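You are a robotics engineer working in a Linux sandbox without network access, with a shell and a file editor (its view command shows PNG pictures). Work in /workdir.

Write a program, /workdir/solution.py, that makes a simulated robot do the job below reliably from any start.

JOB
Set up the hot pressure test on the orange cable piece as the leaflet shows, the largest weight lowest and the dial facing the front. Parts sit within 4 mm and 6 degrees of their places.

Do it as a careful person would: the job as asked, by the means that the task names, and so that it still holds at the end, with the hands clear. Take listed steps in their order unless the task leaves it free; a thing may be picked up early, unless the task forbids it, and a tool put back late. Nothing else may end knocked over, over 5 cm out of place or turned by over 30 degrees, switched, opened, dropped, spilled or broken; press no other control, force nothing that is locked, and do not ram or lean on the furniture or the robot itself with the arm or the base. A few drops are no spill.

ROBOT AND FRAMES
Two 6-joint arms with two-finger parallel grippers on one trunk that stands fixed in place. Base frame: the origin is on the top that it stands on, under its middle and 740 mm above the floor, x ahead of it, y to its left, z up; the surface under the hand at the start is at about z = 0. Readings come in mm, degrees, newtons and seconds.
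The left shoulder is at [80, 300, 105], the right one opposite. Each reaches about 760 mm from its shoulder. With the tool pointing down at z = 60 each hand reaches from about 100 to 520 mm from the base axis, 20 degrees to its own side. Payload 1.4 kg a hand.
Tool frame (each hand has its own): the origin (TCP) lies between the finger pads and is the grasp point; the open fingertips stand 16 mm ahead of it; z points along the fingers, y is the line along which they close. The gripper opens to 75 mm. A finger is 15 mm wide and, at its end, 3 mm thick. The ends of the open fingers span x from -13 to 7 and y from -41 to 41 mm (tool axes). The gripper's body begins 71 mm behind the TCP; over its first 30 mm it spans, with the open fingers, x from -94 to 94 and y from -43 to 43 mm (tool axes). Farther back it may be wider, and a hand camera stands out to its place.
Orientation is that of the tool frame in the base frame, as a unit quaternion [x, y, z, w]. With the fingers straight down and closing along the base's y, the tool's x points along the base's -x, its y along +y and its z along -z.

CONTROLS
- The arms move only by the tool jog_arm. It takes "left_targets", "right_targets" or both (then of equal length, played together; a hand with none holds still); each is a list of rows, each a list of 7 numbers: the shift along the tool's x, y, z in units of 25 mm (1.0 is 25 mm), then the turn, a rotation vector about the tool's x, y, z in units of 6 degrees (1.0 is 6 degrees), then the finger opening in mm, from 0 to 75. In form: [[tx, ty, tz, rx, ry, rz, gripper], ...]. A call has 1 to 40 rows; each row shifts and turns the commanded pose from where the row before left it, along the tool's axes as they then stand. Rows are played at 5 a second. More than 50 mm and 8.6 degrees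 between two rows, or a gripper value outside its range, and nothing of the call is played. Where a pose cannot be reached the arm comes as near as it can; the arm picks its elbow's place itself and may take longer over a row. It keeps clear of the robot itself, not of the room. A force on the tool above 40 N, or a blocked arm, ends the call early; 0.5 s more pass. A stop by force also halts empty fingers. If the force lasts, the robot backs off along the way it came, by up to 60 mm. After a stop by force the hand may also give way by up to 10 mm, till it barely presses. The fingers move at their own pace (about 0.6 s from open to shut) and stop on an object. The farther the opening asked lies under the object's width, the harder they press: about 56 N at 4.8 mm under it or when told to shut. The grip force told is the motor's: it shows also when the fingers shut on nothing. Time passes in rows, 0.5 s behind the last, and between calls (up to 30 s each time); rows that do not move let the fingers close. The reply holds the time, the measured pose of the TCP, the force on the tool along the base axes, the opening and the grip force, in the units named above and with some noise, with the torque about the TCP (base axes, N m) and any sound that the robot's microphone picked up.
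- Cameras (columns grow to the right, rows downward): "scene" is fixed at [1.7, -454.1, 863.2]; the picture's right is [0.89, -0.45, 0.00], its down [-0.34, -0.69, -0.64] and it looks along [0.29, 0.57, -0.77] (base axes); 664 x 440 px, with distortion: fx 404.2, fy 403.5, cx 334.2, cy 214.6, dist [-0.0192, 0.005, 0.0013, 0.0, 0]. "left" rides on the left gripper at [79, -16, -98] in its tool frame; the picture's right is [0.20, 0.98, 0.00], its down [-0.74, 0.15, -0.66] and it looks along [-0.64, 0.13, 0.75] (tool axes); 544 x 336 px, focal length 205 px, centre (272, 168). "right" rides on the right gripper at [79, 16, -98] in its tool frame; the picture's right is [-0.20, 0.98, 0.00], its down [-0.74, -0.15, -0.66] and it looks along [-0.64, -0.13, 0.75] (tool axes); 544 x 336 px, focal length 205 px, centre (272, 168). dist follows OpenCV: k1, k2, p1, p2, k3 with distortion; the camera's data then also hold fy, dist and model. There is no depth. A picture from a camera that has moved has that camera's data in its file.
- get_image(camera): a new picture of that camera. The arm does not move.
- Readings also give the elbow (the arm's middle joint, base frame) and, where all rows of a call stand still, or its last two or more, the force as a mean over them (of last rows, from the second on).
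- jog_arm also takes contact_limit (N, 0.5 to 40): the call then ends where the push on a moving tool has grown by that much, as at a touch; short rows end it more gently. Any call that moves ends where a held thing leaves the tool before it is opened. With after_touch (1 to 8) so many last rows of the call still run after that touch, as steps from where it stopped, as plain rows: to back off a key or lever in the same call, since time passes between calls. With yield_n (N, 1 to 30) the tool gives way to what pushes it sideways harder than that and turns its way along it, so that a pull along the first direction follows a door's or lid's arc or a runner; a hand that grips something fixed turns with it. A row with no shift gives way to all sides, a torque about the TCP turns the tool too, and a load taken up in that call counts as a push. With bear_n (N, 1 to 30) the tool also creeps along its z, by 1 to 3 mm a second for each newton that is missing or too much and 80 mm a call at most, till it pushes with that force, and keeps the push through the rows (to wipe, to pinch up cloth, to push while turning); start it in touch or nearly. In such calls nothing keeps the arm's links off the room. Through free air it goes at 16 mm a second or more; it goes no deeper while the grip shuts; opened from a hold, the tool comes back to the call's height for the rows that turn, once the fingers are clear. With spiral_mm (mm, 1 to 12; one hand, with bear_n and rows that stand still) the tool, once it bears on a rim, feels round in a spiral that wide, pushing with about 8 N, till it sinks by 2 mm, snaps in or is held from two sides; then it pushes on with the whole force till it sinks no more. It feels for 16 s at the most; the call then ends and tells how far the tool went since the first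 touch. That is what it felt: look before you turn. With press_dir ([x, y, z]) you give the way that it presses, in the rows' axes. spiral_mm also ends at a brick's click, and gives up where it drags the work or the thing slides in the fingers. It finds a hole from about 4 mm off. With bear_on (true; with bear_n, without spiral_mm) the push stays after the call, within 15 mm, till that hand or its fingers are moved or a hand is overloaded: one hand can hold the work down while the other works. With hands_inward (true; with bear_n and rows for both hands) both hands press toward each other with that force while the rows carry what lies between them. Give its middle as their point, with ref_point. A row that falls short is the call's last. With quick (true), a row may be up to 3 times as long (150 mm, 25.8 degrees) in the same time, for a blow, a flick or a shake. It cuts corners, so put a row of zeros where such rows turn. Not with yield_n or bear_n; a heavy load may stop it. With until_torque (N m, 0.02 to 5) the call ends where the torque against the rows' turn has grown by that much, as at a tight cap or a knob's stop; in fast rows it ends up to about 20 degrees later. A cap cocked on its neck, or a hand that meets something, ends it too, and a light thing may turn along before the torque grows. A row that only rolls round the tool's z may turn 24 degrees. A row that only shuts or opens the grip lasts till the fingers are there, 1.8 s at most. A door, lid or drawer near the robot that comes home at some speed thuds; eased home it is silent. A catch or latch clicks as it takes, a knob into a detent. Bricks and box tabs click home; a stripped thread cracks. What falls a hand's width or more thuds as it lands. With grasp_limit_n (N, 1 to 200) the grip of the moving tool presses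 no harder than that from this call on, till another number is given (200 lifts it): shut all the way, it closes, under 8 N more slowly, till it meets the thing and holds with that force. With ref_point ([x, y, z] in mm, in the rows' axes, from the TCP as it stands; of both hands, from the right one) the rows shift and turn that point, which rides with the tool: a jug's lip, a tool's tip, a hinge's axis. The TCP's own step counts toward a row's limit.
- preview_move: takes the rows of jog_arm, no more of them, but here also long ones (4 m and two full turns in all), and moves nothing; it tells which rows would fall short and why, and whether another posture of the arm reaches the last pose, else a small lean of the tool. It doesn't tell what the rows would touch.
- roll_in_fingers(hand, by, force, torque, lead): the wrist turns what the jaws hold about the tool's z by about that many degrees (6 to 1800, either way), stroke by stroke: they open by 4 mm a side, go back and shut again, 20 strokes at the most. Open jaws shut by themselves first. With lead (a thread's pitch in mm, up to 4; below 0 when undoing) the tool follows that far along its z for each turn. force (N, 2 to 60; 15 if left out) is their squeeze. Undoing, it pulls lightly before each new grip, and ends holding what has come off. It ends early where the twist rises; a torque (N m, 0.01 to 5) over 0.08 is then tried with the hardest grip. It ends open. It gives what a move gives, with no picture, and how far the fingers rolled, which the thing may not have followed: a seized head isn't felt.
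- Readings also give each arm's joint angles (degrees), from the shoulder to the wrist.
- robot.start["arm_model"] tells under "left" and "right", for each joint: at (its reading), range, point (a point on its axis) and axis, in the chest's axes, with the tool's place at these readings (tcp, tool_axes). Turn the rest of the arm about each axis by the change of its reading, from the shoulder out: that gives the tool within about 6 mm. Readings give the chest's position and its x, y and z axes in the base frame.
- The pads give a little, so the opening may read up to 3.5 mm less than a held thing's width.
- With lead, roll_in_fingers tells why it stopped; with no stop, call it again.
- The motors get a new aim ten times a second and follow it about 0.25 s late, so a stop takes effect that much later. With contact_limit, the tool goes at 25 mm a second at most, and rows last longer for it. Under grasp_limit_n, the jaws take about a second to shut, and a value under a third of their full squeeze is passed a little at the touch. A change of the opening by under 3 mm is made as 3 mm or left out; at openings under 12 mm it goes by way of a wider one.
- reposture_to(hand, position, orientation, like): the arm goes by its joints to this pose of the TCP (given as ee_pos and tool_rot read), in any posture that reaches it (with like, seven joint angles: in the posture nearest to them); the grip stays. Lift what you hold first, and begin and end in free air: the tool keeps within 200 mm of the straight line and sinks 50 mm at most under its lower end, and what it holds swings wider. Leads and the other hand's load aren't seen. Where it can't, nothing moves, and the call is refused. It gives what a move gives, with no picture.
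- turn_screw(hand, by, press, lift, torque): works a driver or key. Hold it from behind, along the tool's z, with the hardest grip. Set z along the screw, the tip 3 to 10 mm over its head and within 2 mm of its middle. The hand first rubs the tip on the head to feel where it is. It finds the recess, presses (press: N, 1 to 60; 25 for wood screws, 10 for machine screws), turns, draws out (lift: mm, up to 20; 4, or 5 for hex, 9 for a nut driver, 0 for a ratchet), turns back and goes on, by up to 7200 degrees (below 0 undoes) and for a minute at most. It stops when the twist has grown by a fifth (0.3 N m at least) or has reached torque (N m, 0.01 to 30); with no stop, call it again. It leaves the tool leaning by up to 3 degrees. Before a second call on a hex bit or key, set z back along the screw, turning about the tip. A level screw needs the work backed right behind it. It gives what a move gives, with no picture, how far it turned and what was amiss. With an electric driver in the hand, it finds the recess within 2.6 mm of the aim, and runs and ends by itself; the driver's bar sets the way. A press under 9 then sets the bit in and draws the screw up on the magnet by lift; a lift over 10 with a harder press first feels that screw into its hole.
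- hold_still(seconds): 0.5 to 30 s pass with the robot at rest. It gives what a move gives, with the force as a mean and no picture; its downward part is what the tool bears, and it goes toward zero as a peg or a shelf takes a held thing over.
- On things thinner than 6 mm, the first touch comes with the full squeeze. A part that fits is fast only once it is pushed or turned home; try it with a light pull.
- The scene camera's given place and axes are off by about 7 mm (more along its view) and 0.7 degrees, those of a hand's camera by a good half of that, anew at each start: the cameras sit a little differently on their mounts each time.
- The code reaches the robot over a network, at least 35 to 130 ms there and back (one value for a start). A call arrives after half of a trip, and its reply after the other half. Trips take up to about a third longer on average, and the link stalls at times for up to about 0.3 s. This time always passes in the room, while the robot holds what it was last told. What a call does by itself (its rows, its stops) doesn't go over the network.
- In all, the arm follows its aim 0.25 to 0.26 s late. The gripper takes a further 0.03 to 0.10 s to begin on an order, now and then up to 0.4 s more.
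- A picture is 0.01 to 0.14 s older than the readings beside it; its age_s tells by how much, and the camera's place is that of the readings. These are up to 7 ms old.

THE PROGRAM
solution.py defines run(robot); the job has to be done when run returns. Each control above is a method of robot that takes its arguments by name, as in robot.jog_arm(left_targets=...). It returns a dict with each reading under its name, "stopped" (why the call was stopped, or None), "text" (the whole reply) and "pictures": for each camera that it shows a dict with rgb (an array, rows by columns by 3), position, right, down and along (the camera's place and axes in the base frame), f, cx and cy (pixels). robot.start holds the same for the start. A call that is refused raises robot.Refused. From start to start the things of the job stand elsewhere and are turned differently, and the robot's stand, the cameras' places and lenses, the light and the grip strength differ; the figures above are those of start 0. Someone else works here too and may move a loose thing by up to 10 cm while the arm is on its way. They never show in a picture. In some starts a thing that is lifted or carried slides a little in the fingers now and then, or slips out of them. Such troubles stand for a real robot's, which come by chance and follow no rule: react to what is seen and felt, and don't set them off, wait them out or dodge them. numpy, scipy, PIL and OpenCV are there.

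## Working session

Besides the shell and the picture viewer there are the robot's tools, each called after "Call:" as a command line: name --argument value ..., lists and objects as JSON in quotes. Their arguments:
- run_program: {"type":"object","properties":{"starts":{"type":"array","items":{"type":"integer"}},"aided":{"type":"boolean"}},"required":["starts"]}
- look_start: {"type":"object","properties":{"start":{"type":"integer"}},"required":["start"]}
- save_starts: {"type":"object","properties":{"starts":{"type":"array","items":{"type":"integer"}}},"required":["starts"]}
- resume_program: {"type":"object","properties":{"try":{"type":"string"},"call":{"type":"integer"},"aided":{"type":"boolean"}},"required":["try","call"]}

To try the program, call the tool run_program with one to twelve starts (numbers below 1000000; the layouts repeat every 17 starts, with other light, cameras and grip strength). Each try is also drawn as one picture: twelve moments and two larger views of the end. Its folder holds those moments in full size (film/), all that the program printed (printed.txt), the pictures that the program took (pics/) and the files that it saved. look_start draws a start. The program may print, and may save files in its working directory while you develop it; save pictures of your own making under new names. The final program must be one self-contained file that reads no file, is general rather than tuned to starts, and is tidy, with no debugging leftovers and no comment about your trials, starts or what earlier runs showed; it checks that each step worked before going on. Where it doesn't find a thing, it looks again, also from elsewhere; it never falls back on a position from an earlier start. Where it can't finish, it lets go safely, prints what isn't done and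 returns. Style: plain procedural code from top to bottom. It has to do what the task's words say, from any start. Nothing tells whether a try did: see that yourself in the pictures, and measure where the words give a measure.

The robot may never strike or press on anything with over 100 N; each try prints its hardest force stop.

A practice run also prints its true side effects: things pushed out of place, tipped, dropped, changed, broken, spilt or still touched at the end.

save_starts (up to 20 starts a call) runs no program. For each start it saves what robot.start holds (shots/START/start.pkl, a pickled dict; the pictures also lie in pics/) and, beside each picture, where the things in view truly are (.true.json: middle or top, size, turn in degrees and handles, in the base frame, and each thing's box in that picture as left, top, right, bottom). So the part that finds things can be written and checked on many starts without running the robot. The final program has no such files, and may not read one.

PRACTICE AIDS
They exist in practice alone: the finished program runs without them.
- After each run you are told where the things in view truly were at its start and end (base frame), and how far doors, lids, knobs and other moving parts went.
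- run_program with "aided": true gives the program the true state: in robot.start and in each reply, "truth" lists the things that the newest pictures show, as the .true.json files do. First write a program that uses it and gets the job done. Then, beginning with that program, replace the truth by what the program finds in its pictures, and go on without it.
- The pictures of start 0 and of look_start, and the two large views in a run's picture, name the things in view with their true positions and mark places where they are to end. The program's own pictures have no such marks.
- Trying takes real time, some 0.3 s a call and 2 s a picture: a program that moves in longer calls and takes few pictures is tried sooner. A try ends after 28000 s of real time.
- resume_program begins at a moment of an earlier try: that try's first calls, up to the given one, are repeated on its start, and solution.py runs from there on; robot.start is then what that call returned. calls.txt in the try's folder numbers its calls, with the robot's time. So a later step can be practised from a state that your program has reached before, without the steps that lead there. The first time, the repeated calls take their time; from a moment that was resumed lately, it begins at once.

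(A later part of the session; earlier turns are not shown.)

View /workdir/v/a.png

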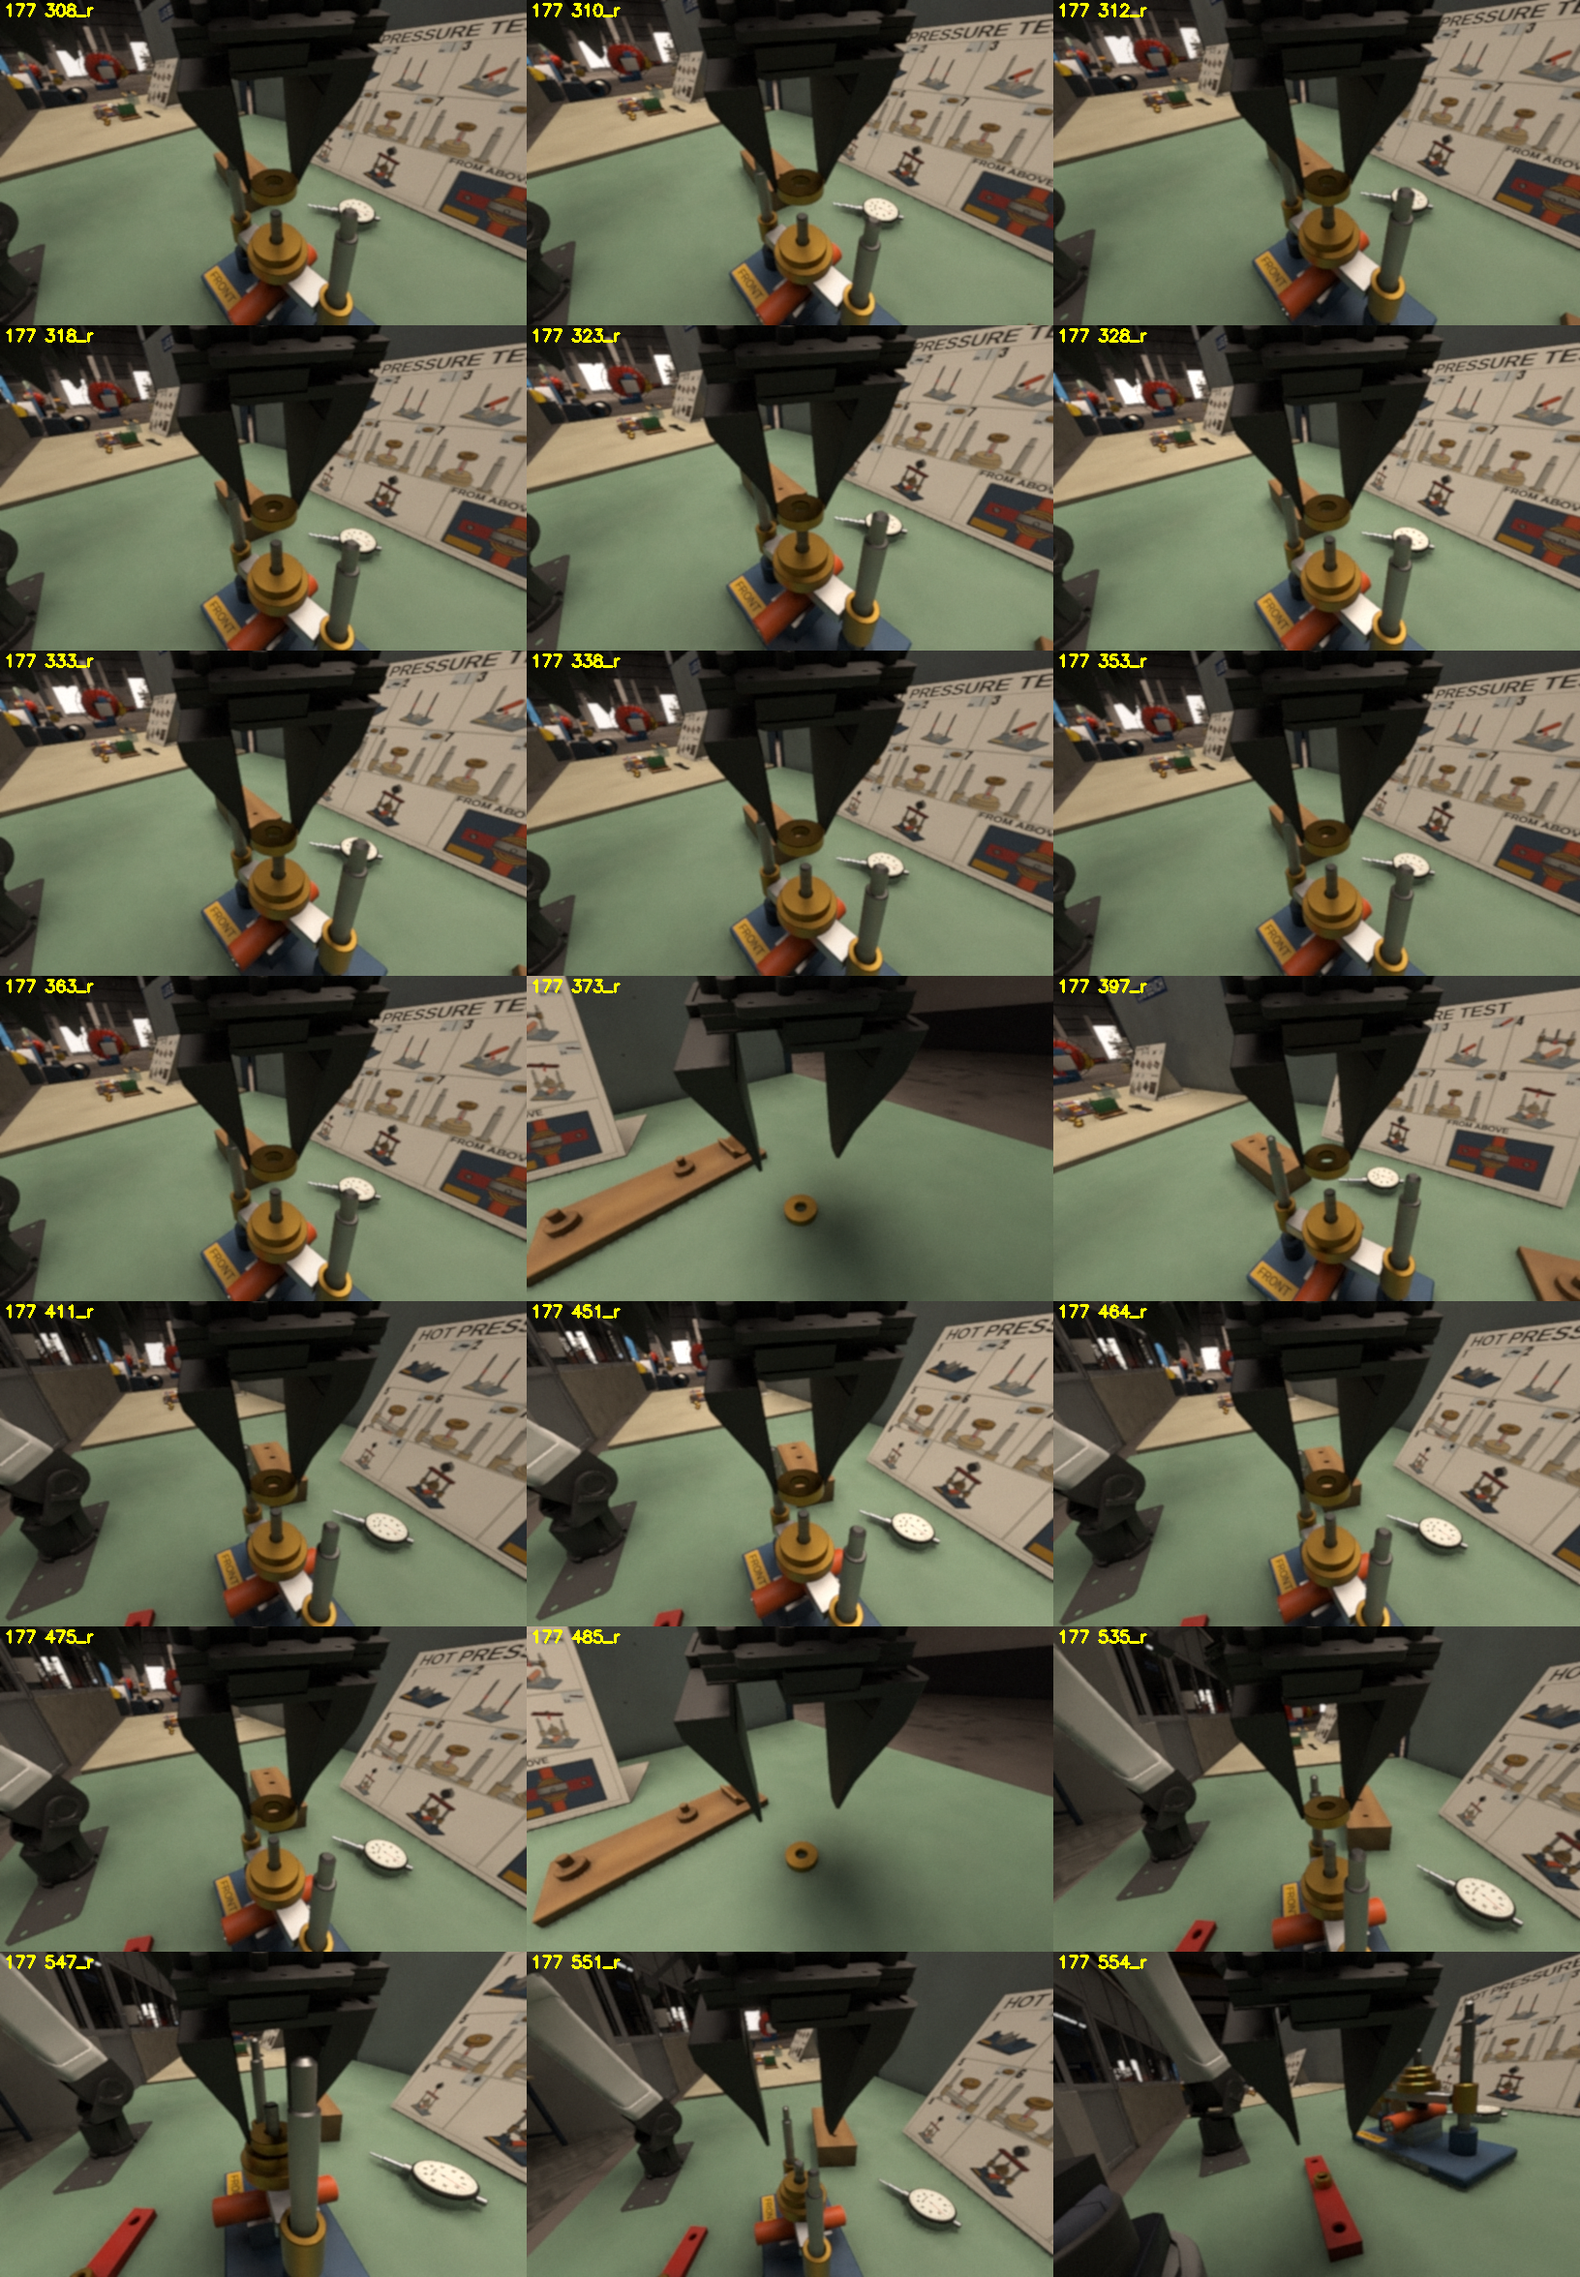

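```bash
cd /workdir && cmp solution.py final_041.py && md5sum solution.py && grep -n "^import\|^from" solution.py; echo ---; grep -nEi "trace\(|# dev|truth|open\(|pickle|imwrite|np\.(save|load)|trial|earlier run|start [0-9]|debug|todo" solution.py; echo ---; grep -c "did not go in" runs/041_*/printed.txt; grep -H "slip\|slid\|stopped" runs/041_*/printed.txt
```

```text
002e99a76cd89f98e8d6fa6a226e5e5d  solution.py
7:from functools import cache
9:import cv2
10:import numpy as np
11:from scipy.ndimage import distance_transform_edt
12:from scipy.spatial import ConvexHull
13:from scipy.spatial.transform import Rotation
---
828:    vague = np.trace(prior[:3, :3]) > (far / 25) ** 2
---
runs/041_start177/printed.txt:19
runs/041_start178/printed.txt:1
runs/041_start179/printed.txt:1
runs/041_start180/printed.txt:1
runs/041_start181/printed.txt:2
runs/041_start182/printed.txt:1
runs/041_start183/printed.txt:0
runs/041_start184/printed.txt:1
runs/041_start187/printed.txt:1
runs/041_start188/printed.txt:1
runs/041_start209/printed.txt:1
runs/041_start225/printed.txt:6
runs/041_start178/printed.txt:The right arm stopped: stopped in row 18 (right hand): the held thing left the tool; the commanded pose is now the measured one
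runs/041_start178/printed.txt:The bridge slipped out of the fingers.
runs/041_start182/printed.txt:The left arm stopped: stopped in row 6 (left hand): the held thing left the tool; the commanded pose is now the measured one
runs/041_start182/printed.txt:The bridge slipped out of the fingers.
runs/041_start184/printed.txt:The outer rod has slid down to its spigot.
runs/041_start184/printed.txt:The right arm stopped: stopped in row 5 (right hand): the held thing left the tool; the commanded pose is now the measured one
runs/041_start184/printed.txt:The yoke slipped out of the fingers.
runs/041_start209/printed.txt:The right arm stopped: out of reach
```

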